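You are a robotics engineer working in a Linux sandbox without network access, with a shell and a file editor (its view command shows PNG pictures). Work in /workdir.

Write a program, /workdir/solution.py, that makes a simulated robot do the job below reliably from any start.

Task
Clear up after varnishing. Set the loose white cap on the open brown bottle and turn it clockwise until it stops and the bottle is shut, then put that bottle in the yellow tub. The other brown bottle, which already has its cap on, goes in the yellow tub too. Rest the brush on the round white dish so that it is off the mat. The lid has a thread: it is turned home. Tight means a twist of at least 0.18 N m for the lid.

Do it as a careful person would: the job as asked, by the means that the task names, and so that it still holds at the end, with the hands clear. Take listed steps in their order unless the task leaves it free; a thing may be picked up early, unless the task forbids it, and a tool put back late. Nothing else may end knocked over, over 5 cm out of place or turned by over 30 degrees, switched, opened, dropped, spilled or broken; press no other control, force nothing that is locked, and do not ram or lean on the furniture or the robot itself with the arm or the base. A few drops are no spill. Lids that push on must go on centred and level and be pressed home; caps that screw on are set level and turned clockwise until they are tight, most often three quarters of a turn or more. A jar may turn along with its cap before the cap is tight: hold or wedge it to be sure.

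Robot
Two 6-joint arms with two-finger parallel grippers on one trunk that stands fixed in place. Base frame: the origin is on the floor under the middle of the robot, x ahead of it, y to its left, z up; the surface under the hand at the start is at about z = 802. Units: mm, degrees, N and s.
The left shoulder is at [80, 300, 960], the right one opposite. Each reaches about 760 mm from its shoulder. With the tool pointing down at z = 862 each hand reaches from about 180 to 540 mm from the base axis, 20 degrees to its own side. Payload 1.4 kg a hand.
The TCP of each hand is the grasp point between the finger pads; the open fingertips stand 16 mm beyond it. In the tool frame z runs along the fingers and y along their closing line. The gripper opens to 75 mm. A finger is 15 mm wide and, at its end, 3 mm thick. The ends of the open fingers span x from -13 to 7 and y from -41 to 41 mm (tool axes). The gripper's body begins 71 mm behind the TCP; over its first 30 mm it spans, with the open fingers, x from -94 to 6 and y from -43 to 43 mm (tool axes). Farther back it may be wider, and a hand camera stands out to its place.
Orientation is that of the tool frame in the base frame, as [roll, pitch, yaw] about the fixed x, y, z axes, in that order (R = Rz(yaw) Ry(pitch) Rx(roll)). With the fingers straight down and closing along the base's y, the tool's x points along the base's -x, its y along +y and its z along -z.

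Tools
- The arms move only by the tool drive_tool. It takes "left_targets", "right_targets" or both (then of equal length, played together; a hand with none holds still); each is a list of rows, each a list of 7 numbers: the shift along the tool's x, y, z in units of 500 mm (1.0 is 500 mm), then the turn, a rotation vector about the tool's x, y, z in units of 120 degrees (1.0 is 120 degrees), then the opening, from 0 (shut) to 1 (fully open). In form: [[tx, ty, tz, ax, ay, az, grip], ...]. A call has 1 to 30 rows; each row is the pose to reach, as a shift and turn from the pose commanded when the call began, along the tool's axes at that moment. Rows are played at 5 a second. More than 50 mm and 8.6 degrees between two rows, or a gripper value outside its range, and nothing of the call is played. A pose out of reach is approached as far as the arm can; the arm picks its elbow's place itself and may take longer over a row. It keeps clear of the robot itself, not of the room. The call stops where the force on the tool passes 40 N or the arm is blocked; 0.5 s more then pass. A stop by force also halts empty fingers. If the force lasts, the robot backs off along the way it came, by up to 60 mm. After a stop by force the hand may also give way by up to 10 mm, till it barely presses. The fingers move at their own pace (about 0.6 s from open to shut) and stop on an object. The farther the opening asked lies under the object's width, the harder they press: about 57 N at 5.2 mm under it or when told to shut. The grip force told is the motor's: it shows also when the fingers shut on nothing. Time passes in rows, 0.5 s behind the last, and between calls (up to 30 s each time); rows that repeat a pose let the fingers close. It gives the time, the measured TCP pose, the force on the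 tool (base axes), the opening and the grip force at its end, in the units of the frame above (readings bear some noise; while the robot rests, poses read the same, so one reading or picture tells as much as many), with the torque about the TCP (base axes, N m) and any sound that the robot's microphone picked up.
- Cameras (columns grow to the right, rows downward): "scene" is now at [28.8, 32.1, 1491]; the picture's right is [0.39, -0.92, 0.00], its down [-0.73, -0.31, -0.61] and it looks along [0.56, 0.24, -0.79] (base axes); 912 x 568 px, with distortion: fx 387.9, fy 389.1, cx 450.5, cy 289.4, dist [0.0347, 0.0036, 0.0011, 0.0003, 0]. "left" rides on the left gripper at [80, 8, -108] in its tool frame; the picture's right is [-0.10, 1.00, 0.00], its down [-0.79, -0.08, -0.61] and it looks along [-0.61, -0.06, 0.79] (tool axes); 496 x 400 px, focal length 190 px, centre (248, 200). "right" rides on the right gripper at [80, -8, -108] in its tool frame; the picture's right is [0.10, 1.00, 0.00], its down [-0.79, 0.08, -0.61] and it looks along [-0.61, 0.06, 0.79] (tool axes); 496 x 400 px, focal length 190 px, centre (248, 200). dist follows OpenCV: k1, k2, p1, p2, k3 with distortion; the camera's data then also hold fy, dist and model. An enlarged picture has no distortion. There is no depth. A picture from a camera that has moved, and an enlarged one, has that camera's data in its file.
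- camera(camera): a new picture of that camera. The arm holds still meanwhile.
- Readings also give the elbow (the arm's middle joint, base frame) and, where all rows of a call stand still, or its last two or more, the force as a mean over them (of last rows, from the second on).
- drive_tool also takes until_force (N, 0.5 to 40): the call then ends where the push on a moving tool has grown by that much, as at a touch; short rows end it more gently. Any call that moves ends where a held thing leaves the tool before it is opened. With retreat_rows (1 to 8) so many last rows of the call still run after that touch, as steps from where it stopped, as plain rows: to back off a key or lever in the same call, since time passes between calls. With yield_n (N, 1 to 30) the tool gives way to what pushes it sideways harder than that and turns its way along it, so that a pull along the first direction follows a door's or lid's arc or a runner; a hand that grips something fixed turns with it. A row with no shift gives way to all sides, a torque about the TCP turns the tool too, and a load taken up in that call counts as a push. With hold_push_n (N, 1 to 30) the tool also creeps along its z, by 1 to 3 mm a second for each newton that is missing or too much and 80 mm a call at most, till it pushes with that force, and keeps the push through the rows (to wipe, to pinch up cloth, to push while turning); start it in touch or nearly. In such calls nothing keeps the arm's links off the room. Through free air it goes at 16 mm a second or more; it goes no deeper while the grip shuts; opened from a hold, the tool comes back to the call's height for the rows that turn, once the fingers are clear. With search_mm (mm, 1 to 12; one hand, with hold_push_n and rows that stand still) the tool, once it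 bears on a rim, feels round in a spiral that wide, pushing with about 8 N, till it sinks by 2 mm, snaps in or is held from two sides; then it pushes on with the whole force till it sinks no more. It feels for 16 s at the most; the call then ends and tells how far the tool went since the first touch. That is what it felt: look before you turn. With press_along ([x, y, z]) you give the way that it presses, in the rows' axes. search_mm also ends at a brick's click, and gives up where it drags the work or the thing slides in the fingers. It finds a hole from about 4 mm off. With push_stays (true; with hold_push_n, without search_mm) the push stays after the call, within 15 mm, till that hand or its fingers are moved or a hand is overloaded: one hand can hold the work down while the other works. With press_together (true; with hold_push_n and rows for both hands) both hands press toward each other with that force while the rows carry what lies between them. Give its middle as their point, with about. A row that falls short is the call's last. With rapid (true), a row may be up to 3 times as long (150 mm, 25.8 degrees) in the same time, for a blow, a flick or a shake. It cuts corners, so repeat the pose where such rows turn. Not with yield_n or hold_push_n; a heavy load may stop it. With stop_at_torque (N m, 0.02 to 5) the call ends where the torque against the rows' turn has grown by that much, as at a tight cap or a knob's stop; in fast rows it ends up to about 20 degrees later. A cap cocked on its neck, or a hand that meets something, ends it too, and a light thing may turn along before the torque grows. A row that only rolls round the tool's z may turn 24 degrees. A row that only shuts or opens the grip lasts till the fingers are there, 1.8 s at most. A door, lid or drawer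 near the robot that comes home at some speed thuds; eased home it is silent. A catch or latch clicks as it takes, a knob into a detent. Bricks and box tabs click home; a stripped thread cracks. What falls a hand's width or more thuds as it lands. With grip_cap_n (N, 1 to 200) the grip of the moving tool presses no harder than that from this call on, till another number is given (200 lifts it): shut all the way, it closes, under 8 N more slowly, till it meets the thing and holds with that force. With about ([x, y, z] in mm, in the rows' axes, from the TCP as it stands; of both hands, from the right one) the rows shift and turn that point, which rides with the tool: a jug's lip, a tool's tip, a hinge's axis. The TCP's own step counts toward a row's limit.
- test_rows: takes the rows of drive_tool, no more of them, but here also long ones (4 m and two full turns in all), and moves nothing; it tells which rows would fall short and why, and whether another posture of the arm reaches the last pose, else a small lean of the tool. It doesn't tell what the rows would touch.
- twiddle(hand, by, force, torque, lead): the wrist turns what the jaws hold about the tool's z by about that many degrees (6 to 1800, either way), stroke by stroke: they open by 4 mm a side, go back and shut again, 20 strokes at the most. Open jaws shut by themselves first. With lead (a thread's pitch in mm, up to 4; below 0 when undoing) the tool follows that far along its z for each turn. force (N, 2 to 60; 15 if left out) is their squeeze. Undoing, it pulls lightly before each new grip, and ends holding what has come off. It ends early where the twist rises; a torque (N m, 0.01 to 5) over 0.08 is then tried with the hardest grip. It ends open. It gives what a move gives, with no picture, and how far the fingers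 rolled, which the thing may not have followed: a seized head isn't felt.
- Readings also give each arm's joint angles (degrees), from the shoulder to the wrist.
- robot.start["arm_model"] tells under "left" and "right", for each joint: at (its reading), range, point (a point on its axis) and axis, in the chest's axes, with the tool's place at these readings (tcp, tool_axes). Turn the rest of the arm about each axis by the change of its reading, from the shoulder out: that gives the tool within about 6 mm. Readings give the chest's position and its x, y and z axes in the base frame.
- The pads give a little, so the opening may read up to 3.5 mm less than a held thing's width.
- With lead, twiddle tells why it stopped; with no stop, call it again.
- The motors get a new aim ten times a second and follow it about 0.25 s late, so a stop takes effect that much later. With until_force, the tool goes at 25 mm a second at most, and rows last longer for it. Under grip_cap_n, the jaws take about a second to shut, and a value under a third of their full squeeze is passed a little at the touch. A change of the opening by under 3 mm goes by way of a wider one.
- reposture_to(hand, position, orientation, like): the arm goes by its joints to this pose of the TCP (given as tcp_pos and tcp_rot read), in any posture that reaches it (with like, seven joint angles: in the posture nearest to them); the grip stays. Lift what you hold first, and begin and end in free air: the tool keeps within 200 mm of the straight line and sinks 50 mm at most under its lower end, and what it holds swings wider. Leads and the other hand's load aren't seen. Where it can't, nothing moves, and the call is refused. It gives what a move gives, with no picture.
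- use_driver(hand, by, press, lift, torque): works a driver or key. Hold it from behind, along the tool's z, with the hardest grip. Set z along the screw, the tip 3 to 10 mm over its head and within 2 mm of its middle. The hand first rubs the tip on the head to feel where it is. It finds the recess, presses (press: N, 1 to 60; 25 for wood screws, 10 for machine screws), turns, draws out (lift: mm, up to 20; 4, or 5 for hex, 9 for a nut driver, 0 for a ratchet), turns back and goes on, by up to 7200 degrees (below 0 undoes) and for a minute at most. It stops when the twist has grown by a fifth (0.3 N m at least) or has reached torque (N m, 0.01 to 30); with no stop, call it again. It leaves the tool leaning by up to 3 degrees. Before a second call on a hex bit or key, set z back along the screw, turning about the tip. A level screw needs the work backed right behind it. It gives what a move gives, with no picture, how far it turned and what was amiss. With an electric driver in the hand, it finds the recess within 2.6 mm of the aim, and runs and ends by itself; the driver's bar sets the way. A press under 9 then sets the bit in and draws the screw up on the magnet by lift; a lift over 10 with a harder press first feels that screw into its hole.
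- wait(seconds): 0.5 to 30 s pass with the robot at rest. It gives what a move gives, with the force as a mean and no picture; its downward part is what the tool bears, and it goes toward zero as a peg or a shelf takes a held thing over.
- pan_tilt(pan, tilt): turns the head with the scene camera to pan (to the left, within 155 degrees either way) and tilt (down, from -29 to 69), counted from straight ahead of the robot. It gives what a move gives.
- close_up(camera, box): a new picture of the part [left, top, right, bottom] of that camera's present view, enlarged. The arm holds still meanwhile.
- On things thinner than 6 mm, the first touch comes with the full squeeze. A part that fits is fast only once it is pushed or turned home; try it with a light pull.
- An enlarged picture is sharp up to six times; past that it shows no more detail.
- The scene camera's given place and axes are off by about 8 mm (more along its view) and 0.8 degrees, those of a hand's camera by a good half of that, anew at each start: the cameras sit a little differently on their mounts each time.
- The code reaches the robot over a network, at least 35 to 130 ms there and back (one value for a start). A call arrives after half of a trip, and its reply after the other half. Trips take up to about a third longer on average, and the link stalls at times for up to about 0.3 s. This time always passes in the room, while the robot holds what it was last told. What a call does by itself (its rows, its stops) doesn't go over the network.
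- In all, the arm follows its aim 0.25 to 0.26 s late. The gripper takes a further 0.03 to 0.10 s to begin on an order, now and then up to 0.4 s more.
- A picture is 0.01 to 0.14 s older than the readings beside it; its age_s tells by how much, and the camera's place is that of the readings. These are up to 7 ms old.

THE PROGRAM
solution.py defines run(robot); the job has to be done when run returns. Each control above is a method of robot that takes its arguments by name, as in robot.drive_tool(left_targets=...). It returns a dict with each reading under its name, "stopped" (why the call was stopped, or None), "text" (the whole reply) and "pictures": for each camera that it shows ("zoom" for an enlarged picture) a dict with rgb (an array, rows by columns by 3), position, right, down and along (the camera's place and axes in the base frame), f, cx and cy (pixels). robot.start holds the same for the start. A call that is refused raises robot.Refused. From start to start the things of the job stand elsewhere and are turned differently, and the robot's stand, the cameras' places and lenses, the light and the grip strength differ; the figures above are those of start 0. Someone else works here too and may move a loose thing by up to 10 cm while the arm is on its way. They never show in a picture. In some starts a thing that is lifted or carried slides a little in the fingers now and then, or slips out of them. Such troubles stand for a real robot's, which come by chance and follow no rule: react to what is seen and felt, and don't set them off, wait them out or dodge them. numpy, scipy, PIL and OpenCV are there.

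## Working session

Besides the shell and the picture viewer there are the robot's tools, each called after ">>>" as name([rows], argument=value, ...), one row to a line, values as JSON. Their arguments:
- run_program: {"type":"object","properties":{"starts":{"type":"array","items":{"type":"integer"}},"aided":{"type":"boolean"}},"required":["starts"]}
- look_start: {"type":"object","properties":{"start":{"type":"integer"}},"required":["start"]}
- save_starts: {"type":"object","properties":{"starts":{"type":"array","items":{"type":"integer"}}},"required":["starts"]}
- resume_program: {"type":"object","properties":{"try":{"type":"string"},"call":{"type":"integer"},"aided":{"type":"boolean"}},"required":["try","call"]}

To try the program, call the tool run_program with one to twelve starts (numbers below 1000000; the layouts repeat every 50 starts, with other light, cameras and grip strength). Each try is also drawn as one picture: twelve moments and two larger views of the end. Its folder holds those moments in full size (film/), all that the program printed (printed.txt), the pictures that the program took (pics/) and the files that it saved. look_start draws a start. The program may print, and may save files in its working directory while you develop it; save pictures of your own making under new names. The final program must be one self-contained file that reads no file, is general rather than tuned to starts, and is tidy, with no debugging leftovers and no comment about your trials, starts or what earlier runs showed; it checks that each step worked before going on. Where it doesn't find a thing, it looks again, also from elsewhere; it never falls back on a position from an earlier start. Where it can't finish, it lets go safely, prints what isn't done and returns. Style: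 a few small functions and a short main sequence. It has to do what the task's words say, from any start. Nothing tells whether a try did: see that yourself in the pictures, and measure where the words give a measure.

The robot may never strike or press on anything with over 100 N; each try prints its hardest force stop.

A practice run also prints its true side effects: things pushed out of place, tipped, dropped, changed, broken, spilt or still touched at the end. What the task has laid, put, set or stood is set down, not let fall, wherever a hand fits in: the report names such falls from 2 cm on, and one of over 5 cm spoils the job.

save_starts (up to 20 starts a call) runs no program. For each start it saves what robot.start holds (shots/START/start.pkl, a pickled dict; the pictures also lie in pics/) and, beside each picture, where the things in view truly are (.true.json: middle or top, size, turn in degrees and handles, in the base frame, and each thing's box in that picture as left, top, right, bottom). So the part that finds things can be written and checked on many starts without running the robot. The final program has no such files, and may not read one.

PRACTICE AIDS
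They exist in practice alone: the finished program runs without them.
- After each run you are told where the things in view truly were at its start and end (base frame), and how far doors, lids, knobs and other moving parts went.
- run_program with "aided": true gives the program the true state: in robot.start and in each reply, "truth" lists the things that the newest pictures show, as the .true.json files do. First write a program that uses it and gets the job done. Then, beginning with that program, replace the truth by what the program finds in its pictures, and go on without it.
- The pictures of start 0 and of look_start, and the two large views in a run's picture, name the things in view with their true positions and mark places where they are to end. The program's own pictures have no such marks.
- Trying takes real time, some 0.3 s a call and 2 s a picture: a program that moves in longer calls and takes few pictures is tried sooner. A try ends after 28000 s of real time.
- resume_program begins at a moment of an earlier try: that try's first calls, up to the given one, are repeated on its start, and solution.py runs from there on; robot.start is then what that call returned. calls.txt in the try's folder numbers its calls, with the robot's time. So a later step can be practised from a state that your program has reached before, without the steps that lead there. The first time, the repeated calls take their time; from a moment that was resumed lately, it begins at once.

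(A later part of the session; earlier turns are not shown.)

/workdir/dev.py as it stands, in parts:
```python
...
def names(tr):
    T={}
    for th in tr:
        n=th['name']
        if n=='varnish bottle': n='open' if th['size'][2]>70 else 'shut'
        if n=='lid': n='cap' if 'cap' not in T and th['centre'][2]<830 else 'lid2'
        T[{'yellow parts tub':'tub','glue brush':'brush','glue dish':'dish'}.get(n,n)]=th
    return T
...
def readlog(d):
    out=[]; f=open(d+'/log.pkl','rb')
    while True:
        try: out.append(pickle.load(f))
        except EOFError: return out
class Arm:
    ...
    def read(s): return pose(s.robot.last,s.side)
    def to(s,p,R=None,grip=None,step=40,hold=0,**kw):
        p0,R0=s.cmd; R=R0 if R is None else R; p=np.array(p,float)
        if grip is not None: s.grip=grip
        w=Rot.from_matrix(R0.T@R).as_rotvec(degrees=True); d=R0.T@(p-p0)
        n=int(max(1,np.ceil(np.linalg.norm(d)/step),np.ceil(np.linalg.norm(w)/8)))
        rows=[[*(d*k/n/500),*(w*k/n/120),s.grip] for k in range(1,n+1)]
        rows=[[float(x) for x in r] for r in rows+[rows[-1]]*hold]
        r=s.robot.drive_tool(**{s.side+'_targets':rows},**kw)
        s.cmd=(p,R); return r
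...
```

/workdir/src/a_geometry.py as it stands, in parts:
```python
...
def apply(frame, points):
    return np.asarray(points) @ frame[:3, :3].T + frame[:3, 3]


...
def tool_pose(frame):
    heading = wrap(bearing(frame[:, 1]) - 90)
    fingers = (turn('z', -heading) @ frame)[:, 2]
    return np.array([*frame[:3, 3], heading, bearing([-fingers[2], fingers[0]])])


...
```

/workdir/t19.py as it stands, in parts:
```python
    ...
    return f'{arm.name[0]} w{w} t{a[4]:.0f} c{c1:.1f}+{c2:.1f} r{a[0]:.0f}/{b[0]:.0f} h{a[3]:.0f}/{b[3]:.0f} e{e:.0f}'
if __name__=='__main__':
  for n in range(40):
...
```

```bash
cd /workdir && cat > an.py <<'P'
exec(open('off.py').read())
def series(d,a,b):
    L=dev.readlog(d)
    for i in range(a,min(b,len(L)-1)):
        n,name,kw,r,_=L[i]; tag=L[i+1][4]
        if name!='drive_tool' and name!='camera': continue
        T=r.get('truth',[])
        out=f"{n:3d} {name[:3]}{'R' if 'right_targets' in kw else 'L' if 'left_targets' in kw else ' '}"
        for side,(fr,load) in tag['arms'].items():
            p=tool_pose(fr)
            if p[0]<250: continue
            out+=f" | {side[0]} {p.round(1)} g{r.get(side+'_finger_gap',0):.0f}"
            if load: out+=f" {load[0][:6]}@{apply(fr@load[1],[0,0,{'cap':5.5,'capped bottle':74.5,'other bottle':66,'brush':7}[load[0]]]).round(1)}"
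        for t in T:
            if t['name']=='lid' and abs(t['centre'][2]-867)>0.5 or t['name']=='varnish bottle' and t['size'][2]>70: out+=f" || {t['name'][:3]} {np.array(t['centre']).astype(int).tolist()} y{t['yaw']:.0f} t{t['tilt']}"
        print(out.replace('  ',' ').replace('  ',' '), r.get('stopped') or '')
if __name__=='__main__': series('runs/'+sys.argv[1],int(sys.argv[2]),int(sys.argv[3]))
P
python3 an.py 017_start24 101 136; echo; python3 an.py 017_start39 109 135
```

```text
101 driR | r [ 402.6 -280.4 889.8 -44.8 20.2] g25 capped@[ 404.3 -280.7 875.5] || var [395, -286, 840] y-174 t0 || lid [395, -286, 878] y-135 t0 
102 driR | r [ 401.8 -281.1 985.3 -44.8 20.1] g25 capped@[ 403.4 -281.4 971. ] || var [394, -286, 935] y-174 t1 || lid [394, -286, 973] y-135 t1 
103 driR | r [ 377.1 -215.5 988.2 14.8 19.9] g25 capped@[ 378.2 -214.2 973.9] || var [371, -222, 938] y-114 t1 || lid [372, -222, 976] y-75 t1 
104 driR | r [ 377.7 -216.9 977.6 14.6 19.8] g25 capped@[ 378.7 -215.6 963.3] || var [371, -222, 928] y-114 t1 || lid [371, -222, 966] y-75 t1 
105 driL | r [ 377.7 -216.9 977.6 14.6 19.8] g25 capped@[ 378.7 -215.6 963.3] || var [371, -222, 928] y-114 t1 || lid [371, -222, 966] y-75 t1 
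106 driL | r [ 377.5 -217. 977.3 14.6 19.8] g25 capped@[ 378.5 -215.7 963. ] | l [419.6 291.2 979.9 -11.3 43. ] g75 || var [371, -222, 927] y-114 t1 || lid [371, -222, 966] y-75 t1 
107 driL | r [ 377.4 -217. 977.1 14.6 19.7] g25 capped@[ 378.4 -215.7 962.7] | l [ 361.7 -151.1 981.8 -74.8 84.6] g75 || var [371, -222, 927] y-114 t1 || lid [371, -222, 965] y-75 t1 
108 driL | r [ 377.1 -216.7 977.1 14.6 19.7] g25 capped@[ 378.1 -215.4 962.7] | l [ 361.3 -152.3 916.1 -75. 84.6] g75 || var [371, -222, 927] y-114 t1 || lid [371, -222, 965] y-75 t1 
109 driL | r [ 377.1 -216.8 977. 14.6 19.7] g25 capped@[ 378.1 -215.5 962.6] | l [ 371. -194. 915.2 -75.3 85.1] g75 || var [371, -222, 927] y-114 t1 || lid [371, -222, 965] y-75 t1 
110 driL | r [ 377. -216.8 977. 14.6 19.7] g25 capped@[ 378. -215.5 962.6] | l [ 374.2 -205.4 916.2 -75.1 85.1] g75 || var [371, -222, 927] y-114 t1 || lid [371, -222, 965] y-75 t1 
111 driL | r [ 379.8 -216.2 977.5 14.7 20.4] g25 | l [ 372.8 -206.4 916.1 -75.3 85.1] g39 capped@[ 375.5 -216.8 962.6] || var [374, -222, 927] y-114 t0 || lid [374, -222, 966] y-75 t0 
112 driR | r [ 379.8 -216.6 977.5 15. 20.4] g42 | l [ 372.9 -206.4 916.1 -75.3 85.1] g39 capped@[ 375.6 -216.8 962.6] || var [374, -222, 927] y-114 t0 || lid [374, -222, 966] y-75 t0 
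113 driR | r [ 379.6 -216.4 992.4 15. 20.3] g42 | l [ 372.9 -206.4 916.1 -75.2 85.1] g39 capped@[ 375.6 -216.8 962.6] || var [374, -222, 927] y-114 t0 || lid [374, -222, 966] y-75 t0 
114 driR | r [ 376.2 -213.9 990. 75.2 -0.1] g42 | l [ 372.9 -206.6 916. -75.3 85.1] g39 capped@[ 375.6 -217. 962.5] || var [374, -222, 927] y-114 t0 || lid [374, -222, 965] y-75 t0 
115 driR | r [ 376.6 -216.2 976.3 75.  0.2] g42 | l [ 372.2 -205.8 910.8 -75.2 84.2] g39 capped@[ 375.4 -216.9 957.2] || var [374, -221, 922] y-114 t1 || lid [374, -222, 960] y-75 t1 
116 driR | r [ 376.2 -214.7 976.3 75.2 0.2] g42 | l [ 372.2 -205.8 910.8 -75.3 84.2] g39 capped@[ 375.4 -216.9 957.2] || var [374, -221, 922] y-114 t1 || lid [374, -222, 960] y-75 t1 
117 driR | r [ 376.2 -215.6 976. 75.1 0. ] g42 | l [ 372.1 -205.7 910.5 -75.2 84.1] g39 capped@[ 375.3 -216.9 956.9] || var [374, -221, 921] y-114 t1 || lid [374, -222, 960] y-75 t1 
118 driR | r [ 378.7 -216.4 975.6 75.2 0. ] g25 capped@[ 379. -217.1 956.5] | l [ 371.4 -205.9 910.2 -75.4 83.9] g39 capped@[ 374.6 -217.2 956.5] || var [373, -222, 921] y-114 t1 || lid [373, -222, 959] y-75 t1 
119 driR | r [ 379.4 -217.4 975.4 54.3 -0.2] g25 capped@[ 379.3 -218.1 956.3] | l [ 371.8 -206. 910. -75.2 83.9] g39 capped@[ 375.1 -217.2 956.4] || var [373, -222, 921] y-114 t1 || lid [373, -222, 959] y-95 t1 
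120 driR | r [ 379.2 -217.4 974.7 30.6 -0.2] g25 capped@[ 378.8 -218. 955.6] | l [ 371.8 -206. 909.6 -75.2 83.8] g39 capped@[ 374.9 -217.4 955.9] || var [373, -222, 920] y-114 t1 || lid [373, -223, 958] y-119 t1 
121 driR | r [ 378.7 -217.5 974.5 8.7 0.3] g24 capped@[ 378.3 -218. 955.3] | l [ 372. -205.9 909.3 -75.3 83.8] g39 capped@[ 374.7 -217.4 955.6] || var [373, -222, 920] y-114 t1 || lid [373, -223, 958] y-141 t1 
122 driR | r [ 377.9 -217.6 974.1 -15.3 0.4] g24 capped@[ 377.4 -217.9 954.9] | l [ 372.2 -206. 909.5 -75.4 83.9] g39 capped@[ 374.7 -217.4 955.8] || var [372, -222, 921] y-114 t1 || lid [372, -223, 958] y-165 t1 
123 driR | r [ 377.6 -217.9 974.2 -39.1 0.1] g24 capped@[ 376.9 -217.8 955.1] | l [ 372.1 -206.5 910.2 -75.4 84. ] g39 capped@[ 374.4 -217.9 956.5] || var [372, -223, 921] y-114 t1 || lid [372, -224, 958] y171 t2 
124 driR | r [ 377.6 -217.7 974.1 -54.7 0.3] g24 capped@[ 377.1 -217.6 955. ] | l [ 372.2 -206.5 910.3 -75.4 84. ] g39 capped@[ 374.4 -217.9 956.6] || var [372, -223, 921] y-114 t1 || lid [372, -224, 958] y156 t1 
125 driR | r [ 377.1 -217.9 974.1 -54.7 0.3] g24 | l [ 372.1 -206.6 910.3 -75.4 84.1] g39 capped@[ 374.2 -218. 956.6] || var [372, -223, 921] y-115 t2 || lid [371, -224, 958] y155 t2 
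126 driR | r [ 377. -217.9 974.2 -54.7 0.2] g42 | l [ 371.8 -206.7 910.3 -75.3 84. ] g39 capped@[ 374.3 -218.1 956.6] || var [372, -223, 921] y-114 t1 || lid [371, -224, 958] y156 t1 
127 driR | r [ 376.5 -217.3 989.2 -54.6 0.1] g42 | l [ 371.8 -206.8 910.3 -75.4 84.1] g39 capped@[ 374.4 -218.1 956.7] || var [372, -223, 921] y-114 t1 || lid [371, -224, 958] y156 t1 
128 driR | r [ 374.3 -215.2 986.3 9.8 -0.3] g42 | l [ 371.9 -206.8 910.3 -75.3 84.1] g39 capped@[ 374.5 -218.1 956.7] || var [372, -223, 921] y-115 t1 || lid [371, -224, 958] y156 t1 
129 driR | r [ 374.5 -213.7 984.3 74.9 0.2] g42 | l [ 372. -206.9 910.3 -75.3 84.1] g39 capped@[ 374.6 -218.2 956.7] || var [372, -223, 921] y-115 t1 || lid [372, -224, 958] y156 t1 
130 driR | r [ 376.1 -215.6 971.5 75.  0.1] g42 | l [ 370.7 -205.2 903.1 -75.4 82.6] g39 capped@[ 374.1 -217.6 949.1] || var [371, -222, 913] y-115 t2 || lid [371, -223, 950] y156 t2 
131 driR | r [ 375.5 -214.3 971.1 75.1 0.2] g42 | l [ 370.7 -205.1 902.5 -75.4 82.4] g39 capped@[ 374.1 -217.5 948.5] || var [371, -222, 913] y-115 t2 || lid [371, -223, 949] y156 t2 
132 driR | r [ 376. -215.9 970.4 75.  0.1] g42 | l [ 370.5 -205. 901.4 -75.3 82.3] g39 capped@[ 374. -217.5 947.4] || var [371, -222, 911] y-115 t3 || lid [371, -223, 948] y156 t3 
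133 driR | r [ 375.5 -214.8 970.3 75.1 0.1] g42 | l [ 370.4 -205. 901.4 -75.2 82.3] g39 capped@[ 373.9 -217.5 947.4] || var [371, -222, 911] y-115 t3 || lid [371, -223, 948] y156 t3 
134 driR | r [ 372.8 -214.3 969.7 75.1 0.2] g0 | l [ 371.9 -204. 900.1 -74.7 82.1] g39 capped@[ 376. -216.6 946. ] || var [374, -220, 910] y-114 t4 || lid [375, -223, 947] y161 t4 

109 driR | r [ 581. -288.3 888.2 -46. 45. ] g24 capped@[ 588.9 -296.4 875.5] || var [583, -281, 840] y-108 t1 || lid [583, -280, 878] y-151 t1 
110 driR | r [ 580.6 -288.6 983.6 -46.1 44.8] g24 capped@[ 588.6 -296.6 970.9] || var [584, -280, 935] y-108 t1 || lid [584, -280, 974] y-151 t1 
111 driR | r [ 367. -218.3 986.4 14.7 44.4] g24 capped@[ 377.7 -215.2 973.6] || var [369, -211, 935] y-48 t1 || lid [369, -211, 973] y-90 t1 
112 driR | r [ 366.6 -218.3 972.1 14.7 43.2] g24 capped@[ 377.1 -215.3 959.1] || var [368, -211, 921] y-48 t0 || lid [368, -211, 959] y-90 t0 
113 driR | r [ 367.4 -217.8 973.3 14.7 43.5] g24 capped@[ 378. -214.7 960.3] || var [369, -211, 922] y-48 t0 || lid [369, -211, 960] y-90 t0 
114 driR | r [ 367.2 -218.2 976. 14.7 44. ] g24 capped@[ 377.8 -215.1 963.1] || var [369, -211, 924] y-48 t0 || lid [369, -211, 962] y-90 t0 
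115 driL | r [ 367.2 -218.3 976. 14.7 44. ] g24 capped@[ 377.8 -215.2 963.1] || var [369, -211, 924] y-48 t0 || lid [369, -211, 962] y-90 t0 
116 driL | r [ 367.3 -218.3 976.1 14.7 44. ] g24 capped@[ 377.9 -215.2 963.2] | l [419.5 286.3 978.6 -11.8 43.1] g75 || var [369, -211, 924] y-48 t0 || lid [369, -211, 962] y-90 t0 
117 driL | r [ 367.3 -218.4 976.2 14.7 44. ] g24 capped@[ 377.9 -215.3 963.3] | l [ 360.2 -151.6 980.8 -75.1 84.5] g75 || var [369, -211, 924] y-48 t0 || lid [369, -211, 962] y-90 t0 
118 driL | r [ 367.3 -218.4 976.2 14.7 44. ] g24 capped@[ 377.9 -215.3 963.3] | l [ 361.9 -151.6 914.8 -75. 84.6] g75 || var [369, -211, 924] y-48 t0 || lid [369, -211, 963] y-90 t0 
119 driL | r [ 367.3 -218.4 976.3 14.7 44. ] g24 capped@[ 377.9 -215.3 963.4] | l [ 371.4 -194.3 916.1 -75.5 84.9] g75 || var [369, -211, 924] y-48 t0 || lid [369, -211, 963] y-90 t0 
120 driL | r [ 367.3 -218.5 976.3 14.6 44. ] g24 capped@[ 377.9 -215.4 963.4] | l [ 373.5 -205.7 916.4 -75.2 85. ] g75 || var [369, -211, 924] y-48 t0 || lid [369, -211, 963] y-90 t0 
121 driL | r [ 367.3 -218.5 976.3 14.6 44. ] g24 capped@[ 377.9 -215.4 963.4] | l [ 375.5 -205.6 918.2 -75.2 85.1] g75 || var [369, -211, 924] y-48 t0 || lid [369, -211, 963] y-90 t0 
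122 driL | r [ 367.5 -218.4 976.4 14.7 44.1] g24 | l [ 375.4 -205.5 918.3 -75.3 85.1] g38 capped@[ 377.9 -215. 963.4] || var [370, -211, 925] y-48 t1 || lid [369, -211, 963] y-90 t1 
123 driR | r [ 367.5 -218.5 976.5 14.8 44.1] g42 | l [ 375.5 -205.5 918.3 -75.3 85.1] g38 capped@[ 378. -215. 963.4] || var [370, -211, 925] y-48 t1 || lid [369, -211, 963] y-90 t1 
124 driR | r [ 367.3 -217.4 993. 14.9 44.6] g42 | l [ 375.5 -205.5 918.3 -75.3 85.1] g38 capped@[ 378. -215. 963.4] || var [370, -211, 925] y-48 t1 || lid [369, -211, 963] y-90 t1 
125 driR | r [ 377.3 -212.7 990.3 75.2 0.1] g42 | l [ 375.6 -205.6 918.3 -75.3 85.1] g39 capped@[ 378.1 -215.1 963.4] || var [370, -211, 925] y-48 t1 || lid [369, -211, 963] y-90 t1 
126 driR | r [ 378.9 -215. 979.7 74.6 0.2] g42 | l [ 374.7 -204.3 913. -75.2 83.9] g39 capped@[ 377.9 -214.6 957.9] || var [369, -210, 919] y-48 t1 || lid [369, -211, 957] y-90 t1 
127 driR | r [ 378.8 -213.8 978.6 75.  0.2] g42 | l [ 374.2 -204. 912.1 -75.3 83.8] g39 capped@[ 377.4 -214.3 957. ] || var [369, -209, 918] y-48 t2 || lid [369, -210, 956] y-90 t2 
128 driR | r [ 378.7 -214.1 978.1 74.9 0.1] g42 | l [ 374.3 -203.9 911.4 -75.3 83.6] g39 capped@[ 377.6 -214.4 956.3] || var [369, -209, 918] y-48 t2 || lid [369, -210, 956] y-90 t2 
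129 driR | r [ 378.7 -214.3 977.9 74.9 0.2] g42 | l [ 374.3 -203.8 911.1 -75.3 83.6] g39 capped@[ 377.6 -214.3 956. ] || var [369, -209, 917] y-48 t2 || lid [369, -210, 955] y-90 t2 
130 driR | r [ 378.7 -213.5 977.5 75.1 -0. ] g42 | l [ 374.2 -203.7 910.9 -75.2 83.5] g39 capped@[ 377.6 -214.3 955.7] || var [369, -209, 917] y-48 t2 || lid [369, -210, 955] y-90 t2 
131 driR | r [ 375.7 -214.3 976.4 74.9 -0.3] g24 capped@[ 375.9 -214. 954.8] | l [ 375.6 -203.4 911.5 -74.8 83.6] g39 capped@[ 379. -213.9 956.3] || var [371, -208, 917] y-47 t2 || lid [371, -209, 955] y-91 t2 
132 driR | r [ 374.4 -215.8 976.4 54.1 -1. ] g24 capped@[ 374.6 -215.9 954.8] | l [ 374.7 -204. 911.8 -75.3 83.7] g39 capped@[ 377.5 -214.5 956.6] || var [370, -209, 918] y-48 t2 || lid [370, -210, 956] y-112 t2 
133 driR | r [ 370.6 -211.7 977. 33.3 -1.6] g0 capped@[ 370.4 -211.9 955.3] | l [ 374.6 -202.5 907.1 -74.7 82.5] g39 capped@[ 378.4 -213.6 951.7] || var [371, -208, 913] y-47 t7 || lid [372, -212, 951] y-125 t7 stopped in row 7 (right hand): the held thing left the tool; the commanded pose is now the measured one
```

```bash
cd /workdir && python3 - <<'P'
exec(open('off.py').read())
for d,ns in (('017_start24',(113,114,115,116,117,118,129,130,131,132,133,134)),('017_start39',(125,126,127,131,132,133)),('016_start5',(91,92,93,94,98,121,122,123,124))):
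    L=dev.readlog('runs/'+d)
    for n in ns:
        r=L[n][3]; print(d,n,'L',r['left_tcp_pos'],r['left_wrist_force'],r['left_wrist_torque'],'R',r['right_tcp_pos'],r['right_tcp_rot'][2],r['right_wrist_force'],[l for l in r['text'].split('\n') if not l.startswith(('left','right','chest','head','clock'))])
P
cat runs/017_start24/calls.txt | sed -n '110,135p' | paste - - - - ; ls runs/017_start24/film runs/017_start24/pics/*.png | tail -22
```

```text
017_start24 113 L [361.1, -215.2, 933.3] [-1.9, 3.4, 0.9] [-0.1, -0.04, -0.08] R [375.4, -223.8, 988.6] -167.5 [-3.2, -0.3, -2.7] []
017_start24 114 L [361.1, -215.4, 933.2] [-2.4, 3.0, 1.8] [-0.09, -0.01, -0.06] R [370.2, -223.1, 989.0] -107.2 [1.4, -0.3, 1.0] []
017_start24 115 L [360.6, -214.8, 928.0] [-0.6, 3.1, 0.3] [-0.06, 0.02, -0.02] R [370.5, -225.3, 975.2] -107.4 [-0.4, 0.4, -0.1] []
017_start24 116 L [360.6, -214.8, 928.0] [-2.7, 3.8, 2.6] [-0.09, -0.01, -0.04] R [370.1, -223.9, 975.2] -107.2 [0.4, -0.8, 1.3] []
017_start24 117 L [360.5, -214.7, 927.7] [-1.5, 2.6, 2.7] [-0.09, 0.01, -0.05] R [370.1, -224.7, 975.0] -107.3 [-3.6, -2.2, -0.3] []
017_start24 118 L [359.8, -214.9, 927.3] [-1.4, 3.8, 1.4] [-0.1, 0.05, -0.11] R [372.6, -225.6, 974.5] -107.2 [-3.3, -0.3, 0.2] []
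017_start24 129 L [360.4, -215.9, 927.5] [-1.5, 1.5, 0.7] [0.06, -0.03, -0.02] R [368.5, -222.8, 983.3] -107.5 [3.5, -0.5, 0.1] []
017_start24 130 L [359.4, -214.5, 920.2] [-1.0, 1.7, 1.3] [-0.05, -0.11, -0.05] R [370.0, -224.7, 970.5] -107.4 [2.7, 2.0, 3.2] []
017_start24 131 L [359.4, -214.4, 919.6] [-0.4, 1.6, 0.4] [-0.02, -0.03, -0.01] R [369.4, -223.5, 970.1] -107.3 [1.8, -0.1, 2.3] []
017_start24 132 L [359.2, -214.3, 918.5] [-0.6, 0.4, 0.7] [0.01, -0.03, 0.0] R [369.9, -225.0, 969.4] -107.4 [1.7, 1.0, 2.8] []
017_start24 133 L [359.1, -214.3, 918.5] [-0.4, 1.1, 1.4] [0.05, -0.05, -0.04] R [369.4, -224.0, 969.3] -107.3 [1.8, 0.3, 2.1] []
017_start24 134 L [360.7, -213.4, 917.2] [-0.9, 0.1, 0.4] [0.13, 0.08, 0.01] R [366.7, -223.4, 968.7] -107.3 [1.1, 0.9, 1.8] []
017_start39 125 L [381.6, -200.5, 900.7] [-1.0, -0.1, -0.2] [-0.04, 0.03, 0.0] R [373.0, -206.9, 989.0] -105.0 [-1.3, -1.6, -0.4] []
017_start39 126 L [380.5, -199.0, 895.5] [-1.2, 1.1, 1.3] [0.03, 0.03, 0.04] R [374.6, -209.1, 978.3] -105.6 [2.7, 1.3, 3.3] []
017_start39 127 L [379.9, -198.6, 894.7] [-0.3, -0.5, 0.2] [-0.08, -0.01, 0.05] R [374.5, -208.0, 977.2] -105.2 [0.6, -0.3, 2.8] []
017_start39 131 L [381.3, -198.0, 894.0] [-0.6, 1.5, 0.9] [0.04, 0.05, 0.0] R [371.3, -208.5, 975.1] -105.3 [-1.7, -1.3, 1.6] []
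017_start39 132 L [380.4, -198.6, 894.3] [0.8, 0.0, -0.1] [0.06, 0.03, -0.04] R [370.2, -209.7, 975.3] -126.1 [-3.4, -0.8, -0.3] []
017_start39 133 L [380.1, -196.9, 889.7] [0.6, -0.2, -1.1] [0.03, 0.01, 0.0] R [366.6, -205.4, 976.1] -146.9 [0.9, -0.2, 0.1] ['stopped in row 7 (right hand): the held thing left the tool; the commanded pose is now the measured one']
016_start5 91 L [373.9, -200.8, 911.5] [-1.5, 3.6, 0.7] [-0.09, -0.06, -0.04] R [371.4, -216.8, 990.7] -164.5 [-5.9, -0.7, -3.3] []
016_start5 92 L [373.8, -201.0, 911.4] [-1.6, 2.8, 1.5] [-0.08, -0.06, 0.01] R [373.3, -215.8, 991.0] -109.6 [-1.7, -1.3, 0.0] []
016_start5 93 L [373.6, -200.7, 910.7] [-1.2, 3.1, 1.4] [-0.11, -0.11, 0.02] R [373.3, -216.1, 978.5] -109.5 [2.9, 2.0, 2.3] []
016_start5 94 L [374.4, -200.2, 910.4] [-0.4, 2.1, 1.3] [-0.04, -0.01, 0.01] R [372.9, -216.5, 978.1] -109.6 [3.8, 1.9, 1.0] []
016_start5 98 L [373.7, -199.9, 907.9] [-1.1, 2.2, 1.8] [-0.08, 0.0, 0.02] R [371.9, -215.7, 975.9] -109.6 [-2.8, -1.6, -0.6] []
016_start5 121 L [373.5, -200.5, 907.8] [-0.3, 2.2, 1.3] [-0.01, -0.05, -0.04] R [370.9, -216.7, 987.3] -170.1 [-0.4, -1.3, -0.2] []
016_start5 122 L [373.5, -200.6, 907.6] [-1.0, 1.2, 0.5] [0.01, -0.06, -0.06] R [372.3, -215.0, 988.2] -109.8 [1.3, 0.8, -1.1] []
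016_start5 123 L [372.8, -200.0, 904.5] [0.1, 1.2, 1.8] [-0.07, -0.04, 0.0] R [372.6, -216.6, 974.4] -109.6 [4.8, 1.8, 3.2] []
016_start5 124 L [372.8, -199.9, 904.4] [-0.3, 1.3, 0.5] [-0.12, -0.1, -0.01] R [372.2, -216.1, 974.3] -109.5 [-6.0, -4.1, -2.2] []
110 185.1 s drive_tool	111 186.4 s drive_tool	112 187.6 s drive_tool	113 189.0 s drive_tool
114 193.8 s drive_tool	115 195.6 s drive_tool	116 196.4 s drive_tool	117 197.2 s drive_tool
118 198.4 s drive_tool	119 200.4 s drive_tool	120 202.4 s drive_tool	121 204.4 s drive_tool
122 206.4 s drive_tool	123 208.4 s drive_tool	124 210.2 s drive_tool	125 211.4 s drive_tool
126 212.6 s drive_tool	127 213.9 s drive_tool	128 218.8 s drive_tool	129 223.5 s drive_tool
130 225.3 s drive_tool	131 226.1 s drive_tool	132 227.1 s drive_tool	133 227.9 s drive_tool
134 229.1 s drive_tool	135 229.2 s camera		
runs/017_start24/pics/083_zoom.png
runs/017_start24/pics/088_right.png
runs/017_start24/pics/089_zoom.png
runs/017_start24/pics/094_right.png
runs/017_start24/pics/095_zoom.png
runs/017_start24/pics/101_right.png
runs/017_start24/pics/102_zoom.png
runs/017_start24/pics/163_scene.png

runs/017_start24/film:
00_0s.png
01_14s.png
02_35s.png
03_56s.png
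04_76s.png
05_86s.png
06_104s.png
07_124s.png
08_147s.png
09_179s.png
10_211s.png
11_229s.png
```

```bash
cd /workdir && ls && cat build.sh && wc -l src/*.py && cat src/a_geometry.py src/b_vision.py
```

```text
__pycache__
an.py
build.sh
dev.py
exp
lib0.py
mont.py
off.py
pics
runs
shots
solution.py
src
start0
summ.py
summ2.py
t1.py
t10.py
t11.py
t12.py
t13.py
t14.py
t15.py
t16.py
t17.py
t18.py
t19.py
t2.py
t20.py
t21.py
t22.py
t23.py
t24.py
t25.py
t26.py
t27.py
t3.py
t4.py
t5.py
t6.py
t7.py
t8.py
t9.py
v
vis0.py
#!/bin/bash
# build.sh [dev tail file]
cd /workdir
python3 - "$@" <<'P'
import glob,sys
parts=[open(f).read().rstrip('\n') for f in sorted(glob.glob('src/*.py'))]
parts+=[open(f).read().rstrip('\n') for f in sys.argv[1:]]
open('solution.py','w').write('\n\n\n'.join(parts)+'\n')
P
python3 -c "import ast;ast.parse(open('/workdir/solution.py').read())" && wc -l solution.py
  100 src/a_geometry.py
  257 src/b_vision.py
  212 src/c_robot.py
  217 src/d_sensing.py
  146 src/e_planning.py
  262 src/f_skills.py
   44 src/g_main.py
 1238 total
"""Clear up after varnishing: cap the open bottle, put both bottles in the tub, rest the brush on the dish.

Lengths are in mm and angles in degrees. A frame is a 4 x 4 matrix in the base frame. A hand's pose is
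[x, y, z, heading, tilt]: its closing line is level, and its fingers lean by tilt toward the heading.
"""
import itertools

import cv2
import numpy as np
from numpy.linalg import inv, norm
from scipy.optimize import least_squares
from scipy.spatial.transform import Rotation

TABLE = 801.0


class Trouble(Exception):
    """A step did not work."""


# ---------------------------------------------------------------- frames

def shift(x, y=0.0, z=0.0):
    frame = np.eye(4)
    frame[:3, 3] = x, y, z
    return frame


def turn(axis, angle):
    c, s = np.cos(np.radians(angle)), np.sin(np.radians(angle))
    i, j = {'x': (1, 2), 'y': (2, 0), 'z': (0, 1)}[axis]
    frame = np.eye(4)
    frame[i, i], frame[i, j], frame[j, i], frame[j, j] = c, -s, s, c
    return frame


def nudge(change):
    """The frame of a shift (first three numbers) and a rotation vector (last three)."""
    frame = shift(*change[:3])
    frame[:3, :3] = cv2.Rodrigues(np.radians(change[3:]))[0]
    return frame


def as_change(frame):
    return np.r_[frame[:3, 3], Rotation.from_matrix(frame[:3, :3]).as_rotvec(degrees=True)]


def apply(frame, points):
    return np.asarray(points) @ frame[:3, :3].T + frame[:3, 3]


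def bearing(vector):
    return np.degrees(np.arctan2(vector[1], vector[0]))


def wrap(angle):
    return (angle + 180) % 360 - 180


def tool_frame(pose):
    return shift(*pose[:3]) @ turn('z', pose[3]) @ turn('y', 180 - pose[4])


def tool_pose(frame):
    heading = wrap(bearing(frame[:, 1]) - 90)
    fingers = (turn('z', -heading) @ frame)[:, 2]
    return np.array([*frame[:3, 3], heading, bearing([-fingers[2], fingers[0]])])


# ---------------------------------------------------------------- the arm's geometry

SHOULDER, UPPER_ARM, FOREARM, WRIST, HAND = 20.0, 264.0, 252.2, 73.9, (44.0, 0.0, 166.4)
JOINT_LOW = np.array([-145, -85, 3, -72, -86, -116])
JOINT_HIGH = np.array([145, 115, 159, 100, 86, 116])
JOINT_AXES = 'zyyyxz'
LINKS = [shift(SHOULDER), shift(0, 0, UPPER_ARM), shift(0, 0, FOREARM), shift(0, 0, WRIST), np.eye(4), shift(*HAND)]


def chain(base, joints):
    """The frames of the six joints and of the tool."""
    frames = [base]
    for axis, angle, link in zip(JOINT_AXES, joints, LINKS):
        frames.append(frames[-1] @ turn(axis, angle) @ link)
    return frames


def solve_joints(base, tool):
    """Joint angles for a tool frame; out of reach, the elbow comes out straight."""
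    wrist = apply(tool, np.negative(HAND)) - base[:3, 3]
    swing = bearing(wrist)
    axes = turn('z', -swing) @ tool
    pitch = np.arctan2(axes[0, 2], axes[2, 2]) % (2 * np.pi)
    out = np.hypot(*wrist[:2]) - SHOULDER - WRIST * np.sin(pitch)
    up = wrist[2] - WRIST * np.cos(pitch)
    elbow = np.arccos(np.clip((out ** 2 + up ** 2 - UPPER_ARM ** 2 - FOREARM ** 2) / (2 * UPPER_ARM * FOREARM), -1, 1))
    lift = np.arctan2(out, up) - np.arctan2(FOREARM * np.sin(elbow), UPPER_ARM + FOREARM * np.cos(elbow))
    rest = [lift, elbow, pitch - lift - elbow, -np.arcsin(axes[1, 2]), np.arctan2(axes[1, 0], axes[1, 1])]
    return np.array([swing, *np.degrees(rest)])


# ---------------------------------------------------------------- the things, as convex coloured parts

def lathe(*rings, core=(0.0, 0.0)):
    """Points of a solid given by (height, radius) rings, drawn round a rectangle of half-sizes core."""
    angles = (np.arange(48) + 0.5) * np.pi / 24
    circle = np.c_[np.cos(angles), np.sin(angles)]
    return np.vstack([np.c_[circle * radius + np.sign(circle) * core, np.full(48, height)] for height, radius in rings])


def slab(*stations):
    """Points of a flat, slightly sloping piece given by (x, half-width) stations."""
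    return np.array([(x, side * half, z + x / 22) for x, half in stations for side in (-1, 1) for z in (6.0, 10.0)])


def bottle_body(shoulder):
    return lathe((0, 19), (2, 20.1), (shoulder, 20.1), (shoulder + 3, 19.6), (shoulder + 6, 18.2), (shoulder + 16, 11.5))


def cap_body(foot):
    return lathe((foot, 12.9), (foot + 10, 12.9), (foot + 11, 12))


COLLAR = lathe((63.5, 13), (65, 13))
SHAPES = {
    'open bottle': [('brown', bottle_body(47)), ('white', COLLAR), ('brown', lathe((65, 10.1), (76, 10.1)))],
    'capped bottle': [('brown', bottle_body(47)), ('white', np.vstack([COLLAR, cap_body(69)]))],
    'other bottle': [('brown', bottle_body(40)), ('white', cap_body(61))],
    'cap': [('white', cap_body(0))],
    'tub': [('yellow', lathe((0, 6), (4.5, 13.3), (53.3, 13.3), (55, 11.6), core=(51.7, 36.7)))],
    'dish': [('white', lathe((0, 36.2), (28, 42), (29, 41)))],
    'brush': [('wood', slab((-85, 2), (-81, 8), (-72, 10.8), (-62, 11.7), (-50, 11), (-21, 7.2))),
              ('wood', slab((-21, 7.2), (-2, 14), (11.5, 18)))],
}
BULKS = {'open bottle': (0, 0, 20, 76), 'capped bottle': (0, 0, 20, 80), 'other bottle': (0, 0, 20, 72),
         'cap': (0, 0, 13, 11), 'tub': (52, 37, 13, 55), 'dish': (0, 0, 42, 29), 'brush': (75, 9, 10, 13)}
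HEADINGS = {'tub': range(0, 180, 15), 'brush': range(0, 360, 12)}
CONTRAST = {'brown': (1, 0, -1), 'wood': (1, 0, -0.6), 'yellow': (0, 1, -1), 'white': (0, 0, 0.5)}


def distance(points, name, frame):
    """About how far the points lie outside the thing."""
    long, wide, radius, height = BULKS[name]
    local = apply(inv(frame), points)
    aside = norm(np.maximum(np.abs(local[..., :2]) - (long, wide), 0), axis=-1) - radius
    if name == 'tub':
        aside = np.abs(aside + 2) - 2
    return np.maximum(aside, np.abs(local[..., 2] - height / 2) - height / 2)


def has_colour(colour, rgb):
    """Which of the values, given in units of the mat's grey, are of that colour."""
    r, g, b = np.moveaxis(rgb, -1, 0)
    if colour == 'white':
        return (b > 1.6) & (r < 1.35 * b)
    if colour == 'wood':
        return (r > 1.13 * b) & (r - b > 0.2) & (g < 1.8 * b)
    if colour == 'yellow':
        return (g > 2.3 * b) & (r < 1.45 * g) & (g - b > 0.3)
    return (r > 1.35 * b) & (r - b > 0.2) & (r > 1.12 * g) & ((g < 2.3 * b) | (r > 1.45 * g))


# ---------------------------------------------------------------- pictures

def camera_frame(picture):
    frame = shift(*picture['position'])
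    frame[:3, :3] = np.c_[picture['right'], picture['down'], picture['along']]
    return frame


class View:
    """An undistorted picture in units of the mat's grey, with the camera that took it."""

    def __init__(self, picture, eye):
        self.eye, self.given = eye, camera_frame(picture)
        self.frame = eye.true_frame(self.given)
        self.f = np.array([picture['f'], picture.get('fy', picture['f'])])
        self.centre = np.array([picture['cx'], picture['cy']]) - 0.5
        image = np.asarray(picture['rgb'], np.float32)
        if 'dist' in picture:
            lens = np.array([[self.f[0], 0, self.centre[0]], [0, self.f[1], self.centre[1]], [0, 0, 1]])
            image = cv2.undistort(image, lens, np.array(picture['dist'], float))
        self.size = np.array(image.shape[1::-1])
        image = cv2.GaussianBlur(image, (0, 0), 0.6)
        self.image = image / self.mat_grey(image)
        self.masks = {colour: has_colour(colour, self.image).astype(np.float32) for colour in CONTRAST}

    def mat_grey(self, image):
        pixels = np.mgrid[0:self.size[0]:4, 0:self.size[1]:4].reshape(2, -1).T
        values = image[pixels[:, 1], pixels[:, 0]] + 0.5
        plain = values.max(1) < 1.4 * values.min(1)
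        on_mat = plain & in_work_area(self.on_level(pixels, TABLE))
        values = values[on_mat] if on_mat.sum() > 100 else values
        return np.median(values[values[:, 1] < 2.2 * np.percentile(values[:, 1], 35)], axis=0)

    def project(self, points, frame=None):
        local = apply(inv(self.frame if frame is None else frame), points)
        return local[..., :2] / np.maximum(local[..., 2:], 1.0) * self.f + self.centre

    def on_level(self, pixels, z):
        """Where the rays through these pixels meet the level z."""
        rays = np.insert((pixels - self.centre) / self.f, 2, 1, axis=-1) @ self.frame[:3, :3].T
        return self.frame[:3, 3] + rays * ((z - self.frame[2, 3]) / np.minimum(rays[..., 2:], -1e-3))

    def sample(self, pixels):
        return cv2.remap(self.image, pixels.astype(np.float32), None, cv2.INTER_LINEAR, borderMode=cv2.BORDER_REPLICATE)

    def holds(self, pixels, margin=0):
        return np.all((pixels >= margin) & (pixels < self.size - margin), axis=-1)

    def scale(self, point):
        """Pixels per mm at that point."""
        return self.f[0] / max(apply(inv(self.frame), point)[2], 30.0)


def in_work_area(points):
    return (points[..., 0] > 190) & (points[..., 0] < 900) & (np.abs(points[..., 1]) < 570)


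def skin(name, frame):
    return apply(frame, np.vstack([part for _, part in SHAPES[name]]))


def middle(name, frame):
    points = skin(name, np.eye(4))
    return apply(frame, (points.min(0) + points.max(0)) / 2)


def outlines(view, name, frame):
    """For each part its colour, and the corners of its outline in the thing's frame and in the picture."""
    found = []
    for colour, points in SHAPES[name]:
        pixels = view.project(apply(frame, points))
        hull = cv2.convexHull(pixels.astype(np.float32), returnPoints=False).ravel()
        found.append((colour, points[hull], pixels[hull]))
    return found


def match(view, name, frame, reach=0):
    """How well the thing fits the picture (1 at best), and its frame after the best slide of up to reach pixels."""
    parts = outlines(view, name, frame)
    centre = middle(name, frame)
    band = max(2, int(5 * view.scale(centre)))
    corners = np.vstack([pixels for _, _, pixels in parts])
    low = np.floor(corners.min(0)).astype(int) - band
    size = np.ceil(corners.max(0)).astype(int) + band - low
    if np.any(size > 2 * view.size):
        return -1.0, frame
    colours = sorted({colour for colour, _, _ in parts})
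    drawn = np.zeros(size[::-1], np.uint8)
    for colour, _, pixels in parts:
        cv2.fillConvexPoly(drawn, np.round((pixels - low) * 16).astype(np.int32), colours.index(colour) + 1, shift=4)
    around = (cv2.dilate(drawn, np.ones((2 * band - 1,) * 2, np.uint8)) > 0) & (drawn == 0)
    window = shift(*(reach - low))[:2, [0, 1, 3]]
    scores = 0
    for index, colour in enumerate(colours, 1):
        mask = cv2.warpAffine(view.masks[colour], window, tuple(size + 2 * reach), flags=cv2.INTER_NEAREST)
        wanted = np.where(drawn == index, 1.0, np.where(around | (drawn > 0), -0.6, 0.0)).astype(np.float32)
        scores = scores + cv2.matchTemplate(mask, wanted, cv2.TM_CCORR)
    _, best, _, place = cv2.minMaxLoc(scores)
    if reach:
        frame = shift(*view.on_level(view.project(centre) + place - reach, centre[2]) - centre) @ frame
    return best / np.count_nonzero(drawn), frame


def find_edges(view, name, frame, reach):
    """Points of the outline with their normals and the edges within reach mm; and what share has an edge."""
    parts = outlines(view, name, frame)
    reach = max(2.5, reach * view.scale(middle(name, frame)))
    steps = np.arange(-reach - 2, reach + 2.1, 0.5)
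    found, count = [], 0
    for index, (colour, points, pixels) in enumerate(parts):
        sides = np.roll(pixels, -1, 0) - pixels
        ends = np.cumsum(norm(sides, axis=1))
        along = (np.arange(48) + 0.5) / 48 * ends[-1]
        k = np.searchsorted(ends, along)
        part = 1 - ((ends[k] - along) / norm(sides[k], axis=1))[:, None]
        points = points[k] + part * (np.roll(points, -1, 0)[k] - points[k])
        pixels = view.project(apply(frame, points))
        normals = sides[k][:, ::-1] * (1, -1) / norm(sides[k], axis=1)[:, None]
        line = view.sample(pixels[:, None] + steps[:, None] * normals[:, None])
        level = line @ CONTRAST[colour]
        drop = (level[:, 2:-6] + level[:, 3:-5] - level[:, 5:-3] - level[:, 6:-2]) / 2
        inside = has_colour(colour, 1.5 * line[:, :-8]) | has_colour(colour, 1.5 * line[:, 1:-7])
        peak = (drop * inside * (1 - 0.4 * (steps[4:-4] / reach) ** 2)).argmax(1).clip(1, drop.shape[1] - 2)
        before, top, after = (drop[np.arange(48), peak + d] for d in (-1, 0, 1))
        offset = steps[4 + peak] + 0.25 * (before - after) / np.minimum(before - 2 * top + after, -1e-6)
        shown = view.holds(pixels, 3)
        for _, _, cover in parts[index + 1:]:
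            shown &= [cv2.pointPolygonTest(cover.astype(np.float32), tuple(pixel), True) < -1 for pixel in pixels]
        good = shown & (top > 0.08) & (top >= np.maximum(before, after)) & inside[np.arange(48), peak]
        found.append(np.c_[points, normals, pixels + offset[:, None] * normals][good])
        count += shown.sum()
    return np.vstack(found), sum(map(len, found)) / max(count, 1)


def edge_gaps(view, edges, frame, camera=None):
    """How far, in pixels, the thing's outline lies outside the edges that were found."""
    return np.sum((view.project(apply(frame, edges[:, :3]), camera) - edges[:, 5:]) * edges[:, 3:5], axis=1)


def refine(view, name, frame, freedom, reaches=(6, 2.5, 1.2)):
    """Fit the thing to the picture's edges; freedom says how far it may shift and turn about the base axes."""
    def moved(change):
        return shift(*centre) @ nudge(change[:6] * freedom) @ shift(*-centre) @ frame

    def misfit(change):
        swell = 0.3 * change[6] * view.scale(centre)
        return np.r_[soften((edge_gaps(view, edges, moved(change)) + swell) / noise), change]

    centre, change = middle(name, frame), np.zeros(7)
    for reach in reaches:
        edges, _ = find_edges(view, name, moved(change), reach)
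        if len(edges) >= 8:
            noise = max(0.4, 0.15 * reach * view.scale(centre))
            change = least_squares(misfit, change, max_nfev=12).x
    return moved(change)


def soften(errors):
    """Errors whose squares grow only slowly, so that stray edges count for little."""
    return np.sign(errors) * np.sqrt(np.log1p(errors ** 2))


def flat_freedom(name, height):
    return np.array([20, 20, height, 0, 0, 20 if name in HEADINGS else 0])


def quality(view, name, frame):
    """How well both the colours and the edges bear the thing out (1 at best)."""
    return min(match(view, name, frame)[0], find_edges(view, name, frame, 1.5)[1])


def search(view, name):
    """The places on the mat where the picture shows something like the thing, as (score, frame), best first."""
    mask = cv2.morphologyEx(view.masks[SHAPES[name][0][0]], cv2.MORPH_CLOSE, np.ones((3, 3))).astype(np.uint8)
    _, _, stats, centres = cv2.connectedComponentsWithStats(mask)
    found = []
    for (_, _, width, height, area), pixel in zip(stats[1:], centres[1:]):
        poses = [turn('z', heading) for heading in HEADINGS.get(name, [0])]
        point = view.on_level(pixel, TABLE + middle(name, poses[0])[2])
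        frames = [shift(*point - middle(name, pose)) @ pose for pose in poses]
        expected = sum(cv2.contourArea(p.astype(np.float32)) for _, _, p in outlines(view, name, frames[0]))
        if in_work_area(point) and 0.15 * expected < area < 12 * expected:
            _, frame = max((match(view, name, f, int(max(width, height) // 2)) for f in frames), key=lambda m: m[0])
            frame = refine(view, name, frame, flat_freedom(name, 0.3))
            found.append((quality(view, name, frame), frame))
    return sorted(found, key=lambda m: -m[0])


def spot(view, name, frame, reach, height, least=0.5):
    """The thing's frame as the view shows it within reach mm of the given one, or None."""
    centre = middle(name, frame)
    if not view.holds(view.project(centre), 5):
        return None
    _, frame = match(view, name, frame, int(reach * view.scale(centre)) + 1)
    frame = refine(view, name, frame, flat_freedom(name, height))
    return frame if quality(view, name, frame) > least else None
```

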